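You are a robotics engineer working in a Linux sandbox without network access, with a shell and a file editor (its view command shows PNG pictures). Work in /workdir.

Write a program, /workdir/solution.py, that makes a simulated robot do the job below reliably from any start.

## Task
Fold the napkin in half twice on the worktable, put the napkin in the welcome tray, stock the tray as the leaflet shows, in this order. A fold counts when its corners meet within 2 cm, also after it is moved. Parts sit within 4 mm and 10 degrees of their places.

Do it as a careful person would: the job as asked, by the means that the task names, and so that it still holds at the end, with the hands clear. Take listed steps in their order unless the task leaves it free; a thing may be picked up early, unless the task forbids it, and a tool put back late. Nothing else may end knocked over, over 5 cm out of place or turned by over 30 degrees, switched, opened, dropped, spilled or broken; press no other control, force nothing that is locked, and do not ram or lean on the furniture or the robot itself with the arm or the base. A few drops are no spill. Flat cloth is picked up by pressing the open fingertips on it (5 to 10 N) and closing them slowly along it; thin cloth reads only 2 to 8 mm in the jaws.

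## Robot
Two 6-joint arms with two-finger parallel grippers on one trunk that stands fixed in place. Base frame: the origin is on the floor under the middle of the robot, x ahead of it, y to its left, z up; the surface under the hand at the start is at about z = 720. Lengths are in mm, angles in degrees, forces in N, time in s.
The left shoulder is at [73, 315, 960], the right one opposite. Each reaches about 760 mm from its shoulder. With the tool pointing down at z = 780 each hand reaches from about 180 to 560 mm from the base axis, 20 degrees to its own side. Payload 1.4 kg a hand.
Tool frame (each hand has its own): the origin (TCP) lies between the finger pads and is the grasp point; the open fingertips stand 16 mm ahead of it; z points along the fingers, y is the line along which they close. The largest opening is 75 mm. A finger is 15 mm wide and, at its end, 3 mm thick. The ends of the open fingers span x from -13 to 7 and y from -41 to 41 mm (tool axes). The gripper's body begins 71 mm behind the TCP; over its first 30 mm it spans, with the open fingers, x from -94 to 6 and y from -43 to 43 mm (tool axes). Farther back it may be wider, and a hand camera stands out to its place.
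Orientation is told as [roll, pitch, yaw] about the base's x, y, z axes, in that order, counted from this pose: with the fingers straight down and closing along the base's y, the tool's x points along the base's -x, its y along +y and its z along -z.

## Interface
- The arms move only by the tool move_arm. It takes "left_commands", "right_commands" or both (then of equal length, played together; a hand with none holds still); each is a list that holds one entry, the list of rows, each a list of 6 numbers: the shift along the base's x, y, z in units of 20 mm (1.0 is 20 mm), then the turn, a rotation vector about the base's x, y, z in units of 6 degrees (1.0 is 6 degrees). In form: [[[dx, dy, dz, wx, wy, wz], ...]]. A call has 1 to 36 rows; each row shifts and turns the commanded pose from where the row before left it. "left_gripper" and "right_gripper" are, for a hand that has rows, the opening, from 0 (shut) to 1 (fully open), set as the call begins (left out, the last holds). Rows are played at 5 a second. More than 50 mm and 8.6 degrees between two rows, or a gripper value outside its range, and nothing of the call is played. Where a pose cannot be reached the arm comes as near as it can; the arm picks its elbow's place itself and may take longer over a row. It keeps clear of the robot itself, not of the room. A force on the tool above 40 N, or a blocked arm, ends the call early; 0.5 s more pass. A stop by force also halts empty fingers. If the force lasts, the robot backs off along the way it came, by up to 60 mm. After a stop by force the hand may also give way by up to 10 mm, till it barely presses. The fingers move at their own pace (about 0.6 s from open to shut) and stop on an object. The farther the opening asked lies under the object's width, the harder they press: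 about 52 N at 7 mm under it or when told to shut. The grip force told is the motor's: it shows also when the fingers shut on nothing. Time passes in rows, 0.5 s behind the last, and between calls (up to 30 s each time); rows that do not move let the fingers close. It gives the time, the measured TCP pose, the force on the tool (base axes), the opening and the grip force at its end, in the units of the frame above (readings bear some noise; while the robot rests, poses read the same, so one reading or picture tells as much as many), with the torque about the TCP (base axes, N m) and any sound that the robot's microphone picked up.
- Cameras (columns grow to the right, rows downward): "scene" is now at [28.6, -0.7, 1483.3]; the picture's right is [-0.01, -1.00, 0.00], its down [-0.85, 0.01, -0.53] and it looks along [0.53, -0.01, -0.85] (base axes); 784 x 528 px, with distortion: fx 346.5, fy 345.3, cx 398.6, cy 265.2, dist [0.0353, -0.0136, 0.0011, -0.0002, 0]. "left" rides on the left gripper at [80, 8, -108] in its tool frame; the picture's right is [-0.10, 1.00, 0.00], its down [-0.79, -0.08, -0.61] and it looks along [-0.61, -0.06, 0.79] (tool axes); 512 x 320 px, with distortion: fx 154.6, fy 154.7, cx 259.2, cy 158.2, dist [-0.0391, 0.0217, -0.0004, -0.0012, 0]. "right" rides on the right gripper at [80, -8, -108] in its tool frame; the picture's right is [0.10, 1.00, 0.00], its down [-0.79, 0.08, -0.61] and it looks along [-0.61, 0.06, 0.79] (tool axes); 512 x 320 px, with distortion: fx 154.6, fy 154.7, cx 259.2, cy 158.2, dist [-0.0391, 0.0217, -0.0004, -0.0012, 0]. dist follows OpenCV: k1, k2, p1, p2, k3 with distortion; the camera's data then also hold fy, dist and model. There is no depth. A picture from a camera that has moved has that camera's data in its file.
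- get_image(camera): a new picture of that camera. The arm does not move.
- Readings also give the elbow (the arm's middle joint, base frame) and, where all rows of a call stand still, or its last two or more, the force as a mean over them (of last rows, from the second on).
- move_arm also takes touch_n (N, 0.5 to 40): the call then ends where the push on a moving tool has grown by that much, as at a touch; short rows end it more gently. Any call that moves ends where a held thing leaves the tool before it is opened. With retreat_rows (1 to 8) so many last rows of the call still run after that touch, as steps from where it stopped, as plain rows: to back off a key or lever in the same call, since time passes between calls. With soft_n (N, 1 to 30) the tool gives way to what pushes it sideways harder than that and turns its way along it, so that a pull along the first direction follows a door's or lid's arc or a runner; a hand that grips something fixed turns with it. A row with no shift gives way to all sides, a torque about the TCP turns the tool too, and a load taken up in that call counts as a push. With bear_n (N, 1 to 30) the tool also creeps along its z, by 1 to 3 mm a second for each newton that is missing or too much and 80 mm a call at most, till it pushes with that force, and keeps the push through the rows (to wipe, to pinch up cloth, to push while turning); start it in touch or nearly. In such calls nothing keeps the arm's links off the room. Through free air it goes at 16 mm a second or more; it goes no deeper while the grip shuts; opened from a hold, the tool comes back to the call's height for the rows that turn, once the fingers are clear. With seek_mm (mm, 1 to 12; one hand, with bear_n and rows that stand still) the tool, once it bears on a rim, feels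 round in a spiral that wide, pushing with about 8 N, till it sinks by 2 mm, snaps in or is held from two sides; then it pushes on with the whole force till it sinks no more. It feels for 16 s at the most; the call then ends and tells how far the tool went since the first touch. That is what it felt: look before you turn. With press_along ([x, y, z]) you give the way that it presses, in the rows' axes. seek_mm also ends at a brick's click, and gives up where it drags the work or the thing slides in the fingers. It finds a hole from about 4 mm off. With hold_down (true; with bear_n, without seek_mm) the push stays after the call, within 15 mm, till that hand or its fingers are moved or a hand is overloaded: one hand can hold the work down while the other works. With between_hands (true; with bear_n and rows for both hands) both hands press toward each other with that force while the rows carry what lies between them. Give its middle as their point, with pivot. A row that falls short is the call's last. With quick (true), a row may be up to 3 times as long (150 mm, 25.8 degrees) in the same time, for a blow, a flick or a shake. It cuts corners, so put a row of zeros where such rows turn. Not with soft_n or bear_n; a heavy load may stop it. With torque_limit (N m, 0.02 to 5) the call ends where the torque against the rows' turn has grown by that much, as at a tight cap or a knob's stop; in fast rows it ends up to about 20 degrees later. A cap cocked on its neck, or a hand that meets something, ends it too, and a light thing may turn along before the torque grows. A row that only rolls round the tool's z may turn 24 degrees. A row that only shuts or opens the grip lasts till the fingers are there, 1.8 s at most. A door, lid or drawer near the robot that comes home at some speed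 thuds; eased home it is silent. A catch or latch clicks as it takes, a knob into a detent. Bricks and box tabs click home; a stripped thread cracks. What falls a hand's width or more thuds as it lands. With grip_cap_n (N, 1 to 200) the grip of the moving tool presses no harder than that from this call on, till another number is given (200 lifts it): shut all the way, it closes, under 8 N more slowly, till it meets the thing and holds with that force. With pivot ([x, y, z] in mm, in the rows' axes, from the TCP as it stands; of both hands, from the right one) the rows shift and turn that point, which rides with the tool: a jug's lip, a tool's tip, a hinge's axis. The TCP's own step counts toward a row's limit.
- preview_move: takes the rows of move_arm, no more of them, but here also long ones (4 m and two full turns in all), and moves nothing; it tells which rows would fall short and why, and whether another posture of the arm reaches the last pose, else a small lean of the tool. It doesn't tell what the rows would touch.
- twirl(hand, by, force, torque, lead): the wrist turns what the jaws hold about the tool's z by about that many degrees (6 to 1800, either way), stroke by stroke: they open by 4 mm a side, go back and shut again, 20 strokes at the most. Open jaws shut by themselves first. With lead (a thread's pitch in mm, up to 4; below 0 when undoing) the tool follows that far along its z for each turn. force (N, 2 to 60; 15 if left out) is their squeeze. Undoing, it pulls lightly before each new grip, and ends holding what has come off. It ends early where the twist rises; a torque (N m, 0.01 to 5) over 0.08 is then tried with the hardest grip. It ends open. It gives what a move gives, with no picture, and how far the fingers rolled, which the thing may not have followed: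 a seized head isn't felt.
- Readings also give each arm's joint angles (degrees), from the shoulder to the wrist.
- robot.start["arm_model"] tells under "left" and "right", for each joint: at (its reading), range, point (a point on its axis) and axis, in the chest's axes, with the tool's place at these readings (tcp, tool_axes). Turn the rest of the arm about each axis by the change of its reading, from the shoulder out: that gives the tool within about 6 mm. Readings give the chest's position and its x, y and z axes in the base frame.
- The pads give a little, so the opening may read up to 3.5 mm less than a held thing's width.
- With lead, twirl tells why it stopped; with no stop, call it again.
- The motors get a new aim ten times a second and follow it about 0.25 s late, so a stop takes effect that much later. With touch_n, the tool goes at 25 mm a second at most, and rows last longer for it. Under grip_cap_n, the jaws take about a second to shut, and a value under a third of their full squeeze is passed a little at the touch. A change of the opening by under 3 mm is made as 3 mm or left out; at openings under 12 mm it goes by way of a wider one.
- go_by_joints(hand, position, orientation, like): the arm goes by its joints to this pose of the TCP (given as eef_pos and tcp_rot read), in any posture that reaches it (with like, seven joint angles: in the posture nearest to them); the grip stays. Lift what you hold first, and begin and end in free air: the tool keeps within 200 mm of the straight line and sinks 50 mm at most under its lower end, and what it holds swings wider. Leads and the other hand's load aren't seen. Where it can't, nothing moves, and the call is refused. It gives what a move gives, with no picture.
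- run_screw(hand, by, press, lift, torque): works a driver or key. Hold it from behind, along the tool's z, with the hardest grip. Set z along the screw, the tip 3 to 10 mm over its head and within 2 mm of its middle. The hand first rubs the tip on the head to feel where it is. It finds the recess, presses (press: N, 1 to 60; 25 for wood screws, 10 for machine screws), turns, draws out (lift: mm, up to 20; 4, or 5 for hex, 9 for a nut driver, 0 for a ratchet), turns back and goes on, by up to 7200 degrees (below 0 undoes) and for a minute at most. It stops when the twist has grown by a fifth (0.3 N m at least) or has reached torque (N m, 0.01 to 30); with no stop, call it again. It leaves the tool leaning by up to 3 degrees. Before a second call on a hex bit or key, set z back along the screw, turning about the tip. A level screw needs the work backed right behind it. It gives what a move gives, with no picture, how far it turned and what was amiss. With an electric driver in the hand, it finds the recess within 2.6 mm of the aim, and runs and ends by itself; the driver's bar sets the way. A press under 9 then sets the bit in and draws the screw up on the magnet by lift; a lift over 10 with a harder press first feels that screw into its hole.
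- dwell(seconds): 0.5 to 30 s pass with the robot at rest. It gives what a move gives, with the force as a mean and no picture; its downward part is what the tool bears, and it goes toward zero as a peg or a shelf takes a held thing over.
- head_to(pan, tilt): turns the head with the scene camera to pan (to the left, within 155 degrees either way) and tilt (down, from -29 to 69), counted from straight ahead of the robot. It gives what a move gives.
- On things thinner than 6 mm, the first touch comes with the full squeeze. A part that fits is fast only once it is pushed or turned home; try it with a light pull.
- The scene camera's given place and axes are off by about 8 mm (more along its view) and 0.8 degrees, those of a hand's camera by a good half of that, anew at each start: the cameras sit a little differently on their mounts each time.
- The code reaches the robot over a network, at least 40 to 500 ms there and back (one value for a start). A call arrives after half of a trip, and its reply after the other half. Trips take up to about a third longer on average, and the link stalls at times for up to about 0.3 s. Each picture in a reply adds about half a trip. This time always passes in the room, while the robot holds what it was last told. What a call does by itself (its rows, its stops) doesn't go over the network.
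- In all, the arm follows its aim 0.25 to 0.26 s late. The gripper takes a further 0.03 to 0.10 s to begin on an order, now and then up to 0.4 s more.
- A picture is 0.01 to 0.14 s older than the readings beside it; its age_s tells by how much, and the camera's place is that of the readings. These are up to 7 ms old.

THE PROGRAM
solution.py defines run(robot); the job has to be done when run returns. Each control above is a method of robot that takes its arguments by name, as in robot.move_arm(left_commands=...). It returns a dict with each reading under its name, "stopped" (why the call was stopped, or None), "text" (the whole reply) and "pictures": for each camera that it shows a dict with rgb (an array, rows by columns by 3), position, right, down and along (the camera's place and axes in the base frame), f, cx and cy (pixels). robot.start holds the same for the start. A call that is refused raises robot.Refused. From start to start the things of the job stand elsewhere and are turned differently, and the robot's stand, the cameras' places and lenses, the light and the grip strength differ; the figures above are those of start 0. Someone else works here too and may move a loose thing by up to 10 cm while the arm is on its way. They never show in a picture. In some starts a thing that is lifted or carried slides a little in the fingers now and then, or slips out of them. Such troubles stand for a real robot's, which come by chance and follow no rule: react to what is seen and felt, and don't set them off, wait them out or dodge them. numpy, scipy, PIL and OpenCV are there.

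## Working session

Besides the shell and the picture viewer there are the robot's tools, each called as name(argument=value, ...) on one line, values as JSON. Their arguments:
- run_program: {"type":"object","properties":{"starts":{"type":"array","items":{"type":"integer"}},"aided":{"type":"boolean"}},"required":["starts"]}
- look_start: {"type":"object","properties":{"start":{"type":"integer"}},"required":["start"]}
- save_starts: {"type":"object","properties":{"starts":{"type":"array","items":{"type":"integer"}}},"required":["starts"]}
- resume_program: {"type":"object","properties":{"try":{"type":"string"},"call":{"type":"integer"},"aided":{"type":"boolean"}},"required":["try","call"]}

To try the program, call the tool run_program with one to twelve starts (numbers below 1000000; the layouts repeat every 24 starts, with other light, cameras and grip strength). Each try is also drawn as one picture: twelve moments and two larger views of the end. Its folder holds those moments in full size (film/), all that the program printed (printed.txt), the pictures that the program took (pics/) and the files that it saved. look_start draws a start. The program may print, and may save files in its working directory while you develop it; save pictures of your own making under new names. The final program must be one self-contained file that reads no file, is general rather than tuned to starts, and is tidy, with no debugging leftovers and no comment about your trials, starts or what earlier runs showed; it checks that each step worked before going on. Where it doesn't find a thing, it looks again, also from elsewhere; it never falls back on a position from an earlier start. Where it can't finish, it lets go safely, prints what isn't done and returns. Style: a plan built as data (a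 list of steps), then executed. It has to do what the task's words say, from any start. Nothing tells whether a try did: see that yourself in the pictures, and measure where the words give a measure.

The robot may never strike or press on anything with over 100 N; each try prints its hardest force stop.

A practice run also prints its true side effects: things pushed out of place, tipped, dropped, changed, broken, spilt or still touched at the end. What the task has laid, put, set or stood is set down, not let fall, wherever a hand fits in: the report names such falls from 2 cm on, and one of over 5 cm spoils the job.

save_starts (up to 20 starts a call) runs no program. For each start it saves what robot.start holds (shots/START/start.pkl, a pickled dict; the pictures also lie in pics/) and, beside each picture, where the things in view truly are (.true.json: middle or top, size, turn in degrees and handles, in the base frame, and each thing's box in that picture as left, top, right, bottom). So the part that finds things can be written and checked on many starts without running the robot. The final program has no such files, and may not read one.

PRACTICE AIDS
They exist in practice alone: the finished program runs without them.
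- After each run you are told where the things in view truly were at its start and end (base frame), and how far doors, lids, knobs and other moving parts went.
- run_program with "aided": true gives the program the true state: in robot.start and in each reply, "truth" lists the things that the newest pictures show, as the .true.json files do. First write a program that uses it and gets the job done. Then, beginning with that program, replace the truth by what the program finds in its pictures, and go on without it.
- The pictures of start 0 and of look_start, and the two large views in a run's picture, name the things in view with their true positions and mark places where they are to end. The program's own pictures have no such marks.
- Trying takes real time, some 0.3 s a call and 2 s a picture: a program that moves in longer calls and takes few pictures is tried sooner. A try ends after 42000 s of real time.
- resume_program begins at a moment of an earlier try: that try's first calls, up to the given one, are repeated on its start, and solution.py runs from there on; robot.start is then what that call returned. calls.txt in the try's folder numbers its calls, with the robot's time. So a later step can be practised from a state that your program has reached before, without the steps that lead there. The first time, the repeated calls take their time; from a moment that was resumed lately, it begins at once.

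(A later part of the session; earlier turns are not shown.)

View /workdir/dev/a.png

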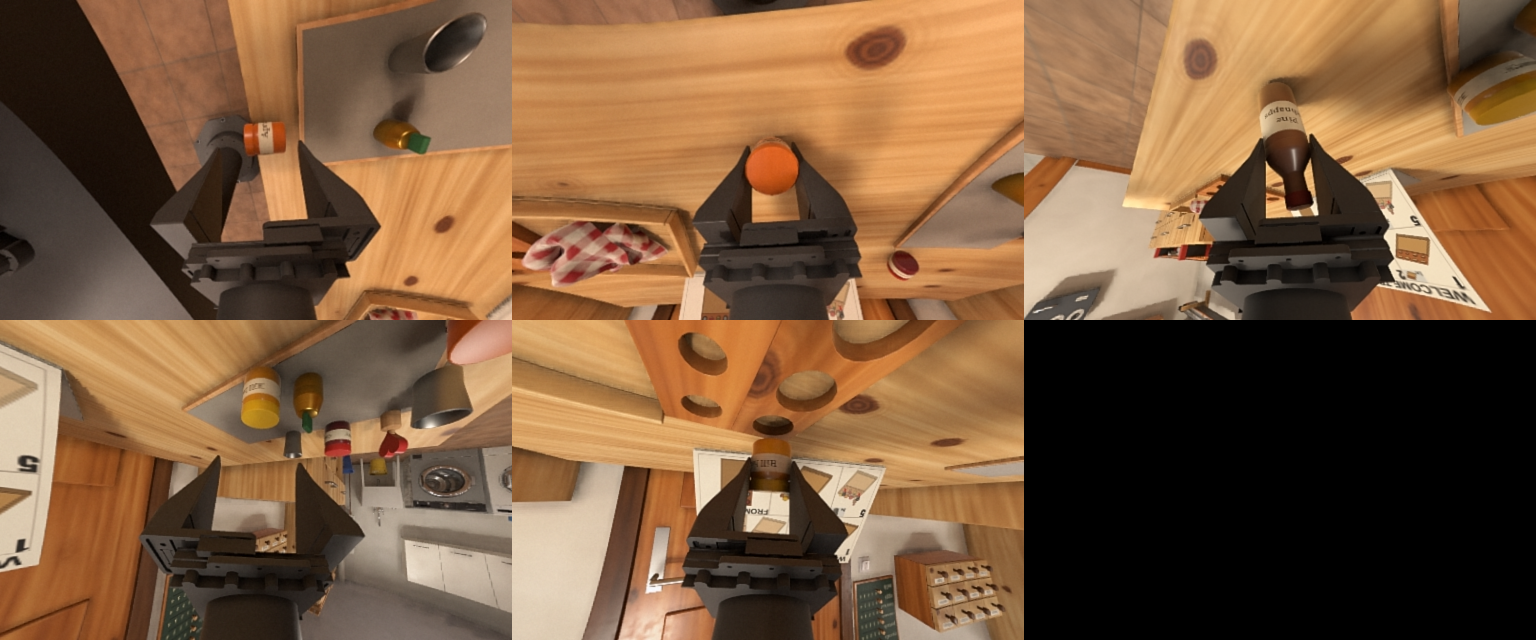

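```bash
cd /workdir/dev; wc -l src/*.py; cat src/p_parts.py
```

```text
   221 src/a_geometry.py
   160 src/b_table.py
   357 src/c_arms.py
    48 src/d_room.py
   289 src/e_models.py
   293 src/f_things.py
   164 src/g_cloth.py
   199 src/k_hands.py
   479 src/m_napkin.py
   402 src/p_parts.py
  2612 total
# ---------------------------------------------------------------- handling the parts

# Points of the pads that may meet a part, the best first.
PADS = np.array([[-1.0, 0, 0], [1, 0, 8], [4, 0, 11]])
LEANS = [*range(-65, 66, 5), *range(-150, -79, 10), *range(80, 151, 10)]
ANY_SPIN = range(0, 360, 10)
POCKET_DEPTH = RACK_Z - BED_Z


@dataclass(eq=False)
class Hold:
    """How a part sits in the fingers: the pose of its foot in the tool's frame, and the point of the pads that meets it."""
    kind: Kind
    foot: tuple
    pad: np.ndarray
    width: float
    cost: float

    def tool_at(self, pose, spin=0):
        R = pose[1] @ turn(math.radians(spin) * Z) @ self.foot[1].T
        return pose[0] - R @ self.foot[0], R

    def part_at(self, pose):
        return Part(self.kind, (pose[0] + pose[1] @ self.foot[0], pose[1] @ self.foot[1]))

    def tilt_cost(self, pose):
        return min((np.degrees(np.arccos(clamp(-self.tool_at(pose, spin)[1][2, 2]))) / 40) ** 2 for spin in range(0, 360, 90))

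    def spheres(self, pose):
        """Spheres round the part for a pose of the tool."""
        radius, (p, R) = max(self.kind.widest, self.width / 2, 16), self.part_at(pose).pose
        heights = np.linspace(radius / 2, self.kind.height - radius / 2, int(self.kind.height / radius) + 1)
        return p + heights[:, None] * R[:, 2], np.full(len(heights), 1.12 * radius)

    def seen(self, pose, view, hand):
        """The hold as a picture shows it, for the part may have slid or swung between the pads."""
        fits = []
        for swing in (0, -12, 12, -25, 25, -40, 40):
            S = turn(np.radians(swing) * Y)
            part = replace(self, foot=(self.pad + S @ (self.foot[0] - self.pad), S @ self.foot[1])).part_at(pose)
            middle = pose[0] + pose[1] @ self.pad
            lever = (middle - part.pose[0]) @ part.pose[1]
            edges = self.kind.edges(part.seen_from(view)) - [lever, 0 * Z]
            (p, R), fit = fit_edges(view, edges, (middle, part.pose[1]), np.array([3, 1.5, 3, 2, 6, 2]), pose[1], (5, 4, 3, 2, 1.5, 1.5), hand)
            fits.append((fit - abs(swing) / 300, (pose[1].T @ (p - R @ lever - pose[0]), pose[1].T @ R)))
            if fits[0][0] > 0.75:
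                break
        fit, foot = max(fits, key=lambda f: f[0])
        HOOK('inhand', self, foot, fit, view, pose, hand)
        return replace(self, foot=foot) if fit > 0.35 else self


@functools.cache
def holds(kind):
    return [Hold(kind, (pad - height * R[2], R.T), pad, width, 0.5 * min(i, 1) + 0.5 * k)
            for (i, (height, width, yaw)), (k, pad) in itertools.product(enumerate(kind.grips), enumerate(PADS))
            for R in ([tool(0, 0, -90), tool(0, 0, 90)] if yaw is None else [tool(yaw, lean) for lean in LEANS])]


def above(pose, by):
    """A tool's pose drawn back upward, along the pads."""
    return shifted(pose, by * unit(Z - pose[1][2, 1] * pose[1][:, 1]))


def spins_of(kind):
    """The turns about its axis that leave a part as it is."""
    return (0, 180) if kind.slab else ANY_SPIN


@dataclass
class Reach:
    """A hand at a part, with the opening that it has room for."""
    pose: tuple
    opening: float
    cost: float


@dataclass
class Goal:
    """A pose for a part, the turns about its axis that will do as well, and its pocket if it is in one."""
    pose: tuple
    spins: range
    cost: float = 0.0
    pocket: int = None


@dataclass
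class Move:
    arm: Arm
    hold: Hold
    pick: Reach
    goal: Goal
    cost: float


class PartWork(Worker):
    """Taking parts, standing them up, handing them over by way of the table and setting them into their pockets."""

    def reach(self, arm, hold, pose, spins, solids, spares=(24, 14, 8)):
        """The best way for a hand to come down with a hold at a part's pose, or None."""
        choices, best = [], None
        for spin in spins:
            p, R = hold.tool_at(pose, spin)
            if abs(R[2, 1]) < 0.52 and R[2, 2] < -0.4 and arm.chain.solve((p, R), -6) is not None:
                q = arm.joints((p, R), 6)
                if q is not None:
                    tilt = np.degrees(np.arccos(clamp(-R[2, 2])))
                    choices.append(((tilt / 40) ** 2 + (R[2, 1] / 0.25) ** 2 + (q[5] / 1.7) ** 4 + (q[4] / 2 - 0.785) ** 2, q, (p, R)))
        for cost, q, at in sorted(choices, key=lambda choice: choice[0]):
            if best and cost > best.cost:
                break
            for k, spare in enumerate(spares) if arm.joints(above(at, 50), 3) is not None else ():
                room = self.room_above(arm, q, at, hold.width + spare, solids)
                total = cost + 0.5 * k + (max(16 - room, 0) / 7) ** 2
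                if room > 5 and (not best or total < best.cost):
                    best = Reach(at, hold.width + spare, total)
                if room > 16:
                    break
        return best

    @staticmethod
    def room_above(arm, q, pose, opening, solids):
        """How much room a hand has on its way down to a pose. The fingers need less than the rest."""
        (middles, radii), n = arm.shape(q, opening), 2 * len(FINGER)
        over_table = middles[:, 2] - radii - TABLE_Z
        room = min(over_table[n:].min() - 3, 4 + 3 * over_table[:n].min())
        radii = np.r_[radii[:n] - 3, radii[n:]]
        way = np.vstack([middles + above(pose, by)[0] - pose[0] for by in (0, 20, 50)])
        return room if room < 5 else min(room, clearance((way, np.tile(radii, 3)), solids))

    def reach_goal(self, arm, hold, goal, solids):
        return self.reach(arm, hold, goal.pose, goal.spins, solids, (16, 8))

    def plan(self, arms, part, goals, useful=lambda pose: True):
        """A cheap move that takes a part to one of the goals, where its pose is `useful`; None if there is none."""
        solids, moves = self.solids(part), []
        for arm in arms if goals else ():
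            wanted = len(moves) + 3
            for hold in sorted(holds(part.kind), key=lambda hold: hold.cost + hold.tilt_cost(part.pose) + hold.tilt_cost(goals[0].pose)):
                pick = hold.tilt_cost(goals[0].pose) < 3 and self.reach(arm, hold, part.pose, spins_of(part.kind), solids)
                for goal in goals if pick else ():
                    put = self.reach_goal(arm, hold, goal, solids)
                    if put and useful(hold.part_at(put.pose).pose):
                        fixed = replace(goal, pose=hold.part_at(put.pose).pose, spins=spins_of(part.kind) if goal.spins is ANY_SPIN else goal.spins)
                        moves.append(Move(arm, hold, pick, fixed, hold.cost + pick.cost + put.cost + goal.cost))
                        break
                if len(moves) >= wanted:
                    break
        return min(moves, key=lambda move: move.cost, default=None)

    def spots(self, wish, part=None, count=10, apart=45):
        """Free spots of the table with their costs, roomy ones near a wished point first."""
        points = self.table.points[25:190:8, 40:-40:8].reshape(-1, 3) + 15 * Z
        room = np.min([solid.distance(points - 10 * Z) for solid in self.things(part) + [self.tray.hull]], axis=0)
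        if self.cloth:
            outline = self.cloth.outline[:, :2].astype(np.float32)
            room = np.minimum(room, [-cv2.pointPolygonTest(outline, tuple(p[:2]), True) for p in points])
        costs = np.linalg.norm(points[:, :2] - wish[:2], axis=1) / 150 + (np.maximum(90 - room, 0) / 35) ** 2 + 1e3 * (room < 38)
        found = []
        for i in np.argsort(costs):
            if len(found) < count and costs[i] < 1e3 and all(norm(flat(points[i] - other)) > apart for _, other in found):
                found.append((costs[i], at_height(points[i], TABLE_Z)))
        return found

    @property
    def middle(self):
        """The place on the table that both hands reach best."""
        return np.array([self.table.low[0] + 105, 0, TABLE_Z])

    def standing_goals(self, wish, part=None, **options):
        return [Goal((spot, np.eye(3)), ANY_SPIN, cost) for cost, spot in self.spots(wish, part, **options)]

    def lying_goals(self, kind, wish, part=None):
        return [Goal((p[0], R), spins_of(kind), cost) for cost, spot in self.spots(wish, part, 3, 70) for yaw in range(0, 360, 30)
                for p, R in [resting(kind, True, self.floor)(spot[None], yaw)]]

    def next_move(self, part, pocket):
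        """The move that brings a part nearest to its pocket."""
        kind, solids = part.kind, self.solids(part)
        seat = Goal(Tray.seat(self.tray.rack, pocket), spins_of(kind), pocket=pocket)
        fitting = (hold for hold in sorted(holds(kind), key=lambda hold: hold.cost + 2 * hold.tilt_cost(seat.pose))
                   if self.reach_goal(self.right, hold, seat, solids))
        onward = list(itertools.islice(fitting, 12))
        if not onward:
            raise Trouble(f'the pocket for the {kind.name} is out of reach')

        def goes_on(pose):
            return any(self.reach(self.right, hold, pose, spins_of(kind), solids) for hold in onward)

        def stands_up(pose):
            return self.plan(self.arms, replace(part, pose=pose), standing[:3])

        def moves():
            direct = None if part.lying else self.plan([self.right], part, [seat])
            if direct and (direct.cost < 3 or norm(flat(part.middle - self.middle)) < 200):
                yield direct
            yield self.plan(self.arms, part, standing, goes_on) or direct
            yield self.plan(self.arms, part, self.standing_goals(self.middle + 150 * Y, part, count=16, apart=80) * part.lying)
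            yield self.plan(self.arms, part, self.lying_goals(kind, self.middle + [40, 60, 0], part) * part.lying, stands_up)

        standing = self.standing_goals(self.middle, part)
        return next(filter(None, moves()), None)

    def way_aside(self, part, wish):
        """A move that takes a part to a free spot near a point."""
        return (self.plan(self.arms, part, self.standing_goals(wish, part))
                or self.plan(self.arms, part, self.lying_goals(part.kind, wish, part) * part.lying))

    def sight(self, arm, part):
        """Looks at a loose part from above and corrects what is known of it."""
        view, hand = self.look(arm), arm.own_pixels()
        others = np.any([hand & False] + [other.pixels(view) for other in self.parts if other is not part
                                          and norm(other.middle - part.middle) < 120], axis=0)
        votes = Votes(view, self.table, 45, hand | others & ~part.pixels(view), grow(silhouette(view, self.board.solids()), 2))
        seen = close_sighting(votes, part, self.floor, hand)
        HOOK('sight', part, seen, view)
        if seen.score * seen.fit < 200:
            raise Trouble(f'the {part.kind.name} is not where it was seen')
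        part.pose = seen.pose
        if seen.pose[1][2, 2] > 0.993:
            part.pose = seen.middle - seen.kind.height / 2 * Z, turn(np.radians(bearing(seen.pose[1][:, 0])) * Z)

    def pick(self, part, planner):
        """Takes a part as a planner wants it. Returns the goal."""
        move = first([planner()], f'no hand can take the {part.kind.name}')
        for _ in range(4):
            arm, hovered = move.arm, move.pick.pose
            self.travel({arm: self.raised(arm, above(hovered, 50), 15), **self.parking(self.other(arm))}, dict.fromkeys(self.arms, FULL_OPENING))
            self.sight(arm, part)
            near = [spin for spin in spins_of(part.kind) if angle_between(move.hold.tool_at(part.pose, spin)[1], hovered[1]) < 25]
            pick = self.reach(arm, move.hold, part.pose, near, self.solids(part))
            if pick and norm(pick.pose[0] - hovered[0]) < 30:
                break
            move = first([planner()], f'no hand can take the {part.kind.name}')
        else:
            raise Trouble(f'the {part.kind.name} is seen differently each time')
        self.body.move({arm: [above(pick.pose, 45)]}, pace=14, grips={arm: pick.opening})
        self.body.move({arm: [above(pick.pose, 1)]}, pace=10)
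        self.body.settle({arm: pick.pose}, within=1.5, rounds=2, upright=1.0, degrees=2.5)
        HOOK('atpick', arm, pick, move)
        self.body.grip({arm: 0}, rows=8, grip_cap_n=part.kind.squeeze)
        arm.hold = move.hold
        self.check_hold(arm)
        self.loose.remove(part)
        return arm, move.goal

    @staticmethod
    def check_hold(arm):
        hold = arm.hold
        if not (max(hold.width - 9, 1.5) < arm.opening < hold.width + 6 and arm.squeeze > 2):
            arm.hold = None
            raise Trouble(f'the {hold.kind.name} is not in the fingers')

    def low_way(self, arm, goal):
        """A joint track that takes a held part to a pose, no higher than it must go to clear the things."""
        hold, solids = arm.hold, self.solids()

        def spheres(q):
            return tuple(map(np.concatenate, zip(arm.shape(q, hold.width), hold.spheres(arm.to_true(arm.chain.pose(q))))))

        def at_level(q, level, least=-1e3):
            for _ in range(2):
                middles, radii = spheres(q)
                p, R = arm.to_true(arm.chain.pose(q))
                try:
                    q = arm.joints(self.leaned(arm, nib_of((p, R)) + max(level - (middles[:, 2] - radii).min(), least) * Z, R, 3.0), 1)
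                except Trouble:
                    break
            return q

        end = first([arm.joints(goal, 1)], f'the {arm.name} hand cannot reach {goal[0].round()}')
        for level in TABLE_Z + np.array([8, 25, 42, 60, 80, 110, 150, 200]):
            a, b = at_level(arm.q, level, 0), at_level(end, level, 0)
            over = [a] + [at_level(q, level) for q in np.linspace(a, b, int(np.abs(b - a).max() / 0.12) + 3)[1:-1]] + [b]
            if all(clearance(spheres(q), solids) > 7 for q in over):
                break
        HOOK('level', level - TABLE_Z)
        rise, fall = (self.joints_between(arm, *ends) for ends in ((arm.q, a), (b, end)))
        return arm.along_joints(*rise, *over, *fall, end)

    @staticmethod
    def joints_between(arm, a, b):
        between = (arm.chain.solve(blend(arm.chain.pose(a), arm.chain.pose(b), t), 1) for t in (0.25, 0.5, 0.75))
        return [q for q in between if q is not None]

    def bring_over(self, arm, goal, height):
        """Carries the held part to above a goal, and looks how it sits in the fingers there. Returns the picture and the part's pose to be."""
        for _ in range(3):
            put = first([self.reach_goal(arm, arm.hold, goal, self.solids())], f'the {arm.hold.kind.name} cannot be set down as it is held')
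            pose = arm.hold.part_at(put.pose).pose
            self.body.follow({arm: self.low_way(arm, shifted(put.pose, height * Z))}, pace=24, rest=2)
            self.check_hold(arm)
            view = self.look(arm)
            arm.hold = arm.hold.seen(arm.pose, view, arm.own_pixels())
            again = self.reach(arm, arm.hold, pose, [0], self.solids(), (16, 8))
            if again and angle_between(again.pose[1], put.pose[1]) < 10:
                return view, pose, again.opening
        raise Trouble(f'the {arm.hold.kind.name} keeps turning in the fingers')

    def release(self, arm, opening):
        arm.hold = None
        self.body.grip({arm: opening}, rows=4)
        self.body.move({arm: [self.raised(arm, arm.pose, 25), self.raised(arm, arm.pose, 65)]}, pace=12)

    def set_down(self, arm, goal):
        _, pose, opening = self.bring_over(arm, goal, 16)
        at = arm.hold.tool_at(pose)
        self.body.move({arm: [shifted(at, 6 * Z)]}, pace=8)
        self.body.move({arm: [shifted(at, -1.5 * Z)]}, pace=5, rest=2, push={arm: -2.0 * Z}, pressing=True)
        HOOK('set', arm, pose)
        part = arm.hold.part_at(arm.pose)
        self.loose.append(replace(part, pose=(at_height(part.pose[0], pose[0][2]), pose[1])))
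        self.release(arm, opening)

    def aim(self, arm, rack, pocket, spin, view, shifts=(0,)):
        """The rack's pose in a picture, and the tool's pose that seats the held part."""
        held = arm.hold.part_at(arm.pose).pixels(view)
        behind = np.any([arm.own_pixels(), held] + [Part(kind, Tray.seat(rack, k)).pixels(view) for k, kind in self.seated.items()], axis=0)
        rack, fit = self.tray.rack_seen(view, rack, grow(behind, 1), shifts)
        HOOK('rack', rack, fit, view, behind)
        if fit < 0.4:
            raise Trouble('the tray is not where it was seen')
        return rack, arm.hold.tool_at(Tray.seat(rack, pocket), spin)

    def glance(self, arm):
        """A hand's picture as seen from where the hand is believed to be."""
        return arm.view_from(arm.pose, self.body.picture(arm.name))

    def insert(self, arm, goal):
        """Sets the held part into its pocket, guided by pictures that show both."""
        view, pose, opening = self.bring_over(arm, goal, POCKET_DEPTH + 20)
        kind, pocket, spin = arm.hold.kind, goal.pocket, bearing(pose[1][:, 0]) - self.tray.yaw
        rack, at = self.aim(arm, self.tray.rack, pocket, spin, view, (0, -10, 10))
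        for attempt in range(4):
            over = shifted(at, (POCKET_DEPTH + 3) * Z)
            self.body.move({arm: [over]}, pace=6)
            for _ in range(3):
                self.body.settle({arm: over}, within=0.6, rounds=3, upright=0.3, degrees=2.0)
                view = self.glance(arm)
                arm.hold = arm.hold.seen(arm.pose, view, arm.own_pixels())
                rack, at = self.aim(arm, rack, pocket, spin, view)
                over = shifted(at, (POCKET_DEPTH + 3) * Z)
                off = arm.hold.part_at(arm.pose).pose[0] - Tray.seat(rack, pocket)[0]
                HOOK('off', off, arm)
                if norm(flat(off)) < 0.8:
                    break
            self.body.move({arm: [at]}, pace=4, rest=2, push={arm: -3.0 * Z}, pressing=True)
            HOOK('down', arm, at)
            if arm.pose[0][2] > at[0][2] + 4.5 and attempt:
                reply = self.body.call('move_arm', **{arm.name + '_commands': [[[0.0] * 6] * 2]}, bear_n=8, seek_mm=4, press_along=[0, 0, -1])
                arm.lag = np.zeros(6)
                HOOK('seek', arm, at, reply)
            self.check_hold(arm)
            if arm.pose[0][2] < at[0][2] + 4.5:
                break
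        else:
            raise Trouble(f'the {kind.name} does not go into its pocket')
        self.release(arm, opening)
        self.wanted.remove(kind)
        self.seated[pocket] = kind
        HOOK('seated', arm, kind, rack, pocket)

    def rid_of(self, arm):
        """Empties a hand after a mishap."""
        try:
            if arm.hold:
                self.check_hold(arm)
                self.body.move({arm: [self.raised(arm, arm.pose, 15)]}, pace=8)
                goals = self.standing_goals(self.middle) + self.lying_goals(arm.hold.kind, self.middle)
                self.set_down(arm, first((goal for goal in goals if self.reach_goal(arm, arm.hold, goal, self.solids())), 'no place'))
        except Trouble:
            if arm.hold:
                lowest = (arm.hold.spheres(arm.pose)[0][:, 2].min() - arm.hold.kind.widest / 2 - TABLE_Z)
                self.body.play({arm: arm.along_line(shifted(arm.pose, -lowest * Z))}, pace=6, touch_n=8)
        if nib_of(arm.pose)[2] < TRAVEL_Z - 40:
            self.release(arm, min(arm.opening + 16, FULL_OPENING))

    def make(self, part, planner):
        """Makes the move that a planner gives for a part."""
        try:
            arm, goal = self.pick(part, planner)
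            (self.set_down if goal.pocket is None else self.insert)(arm, goal)
        except Trouble:
            for arm in self.arms:
                self.rid_of(arm)
            raise

    def stock(self, kind, pocket):
        """Brings a part of a kind into its pocket."""
        complaint = Trouble(f'the {kind.name} does not get into its pocket')
        for _ in range(10):
            try:
                self.observe()
                part = min((part for part in self.loose if part.kind is kind), key=lambda part: norm(part.middle - self.middle), default=None)
                first([part], f'the {kind.name} is not seen')
                self.make(part, functools.partial(self.next_move, part, pocket))
            except Trouble as trouble:
                complaint = trouble
                HOOK('trouble', trouble)
            if pocket in self.seated:
                return
        raise complaint
```

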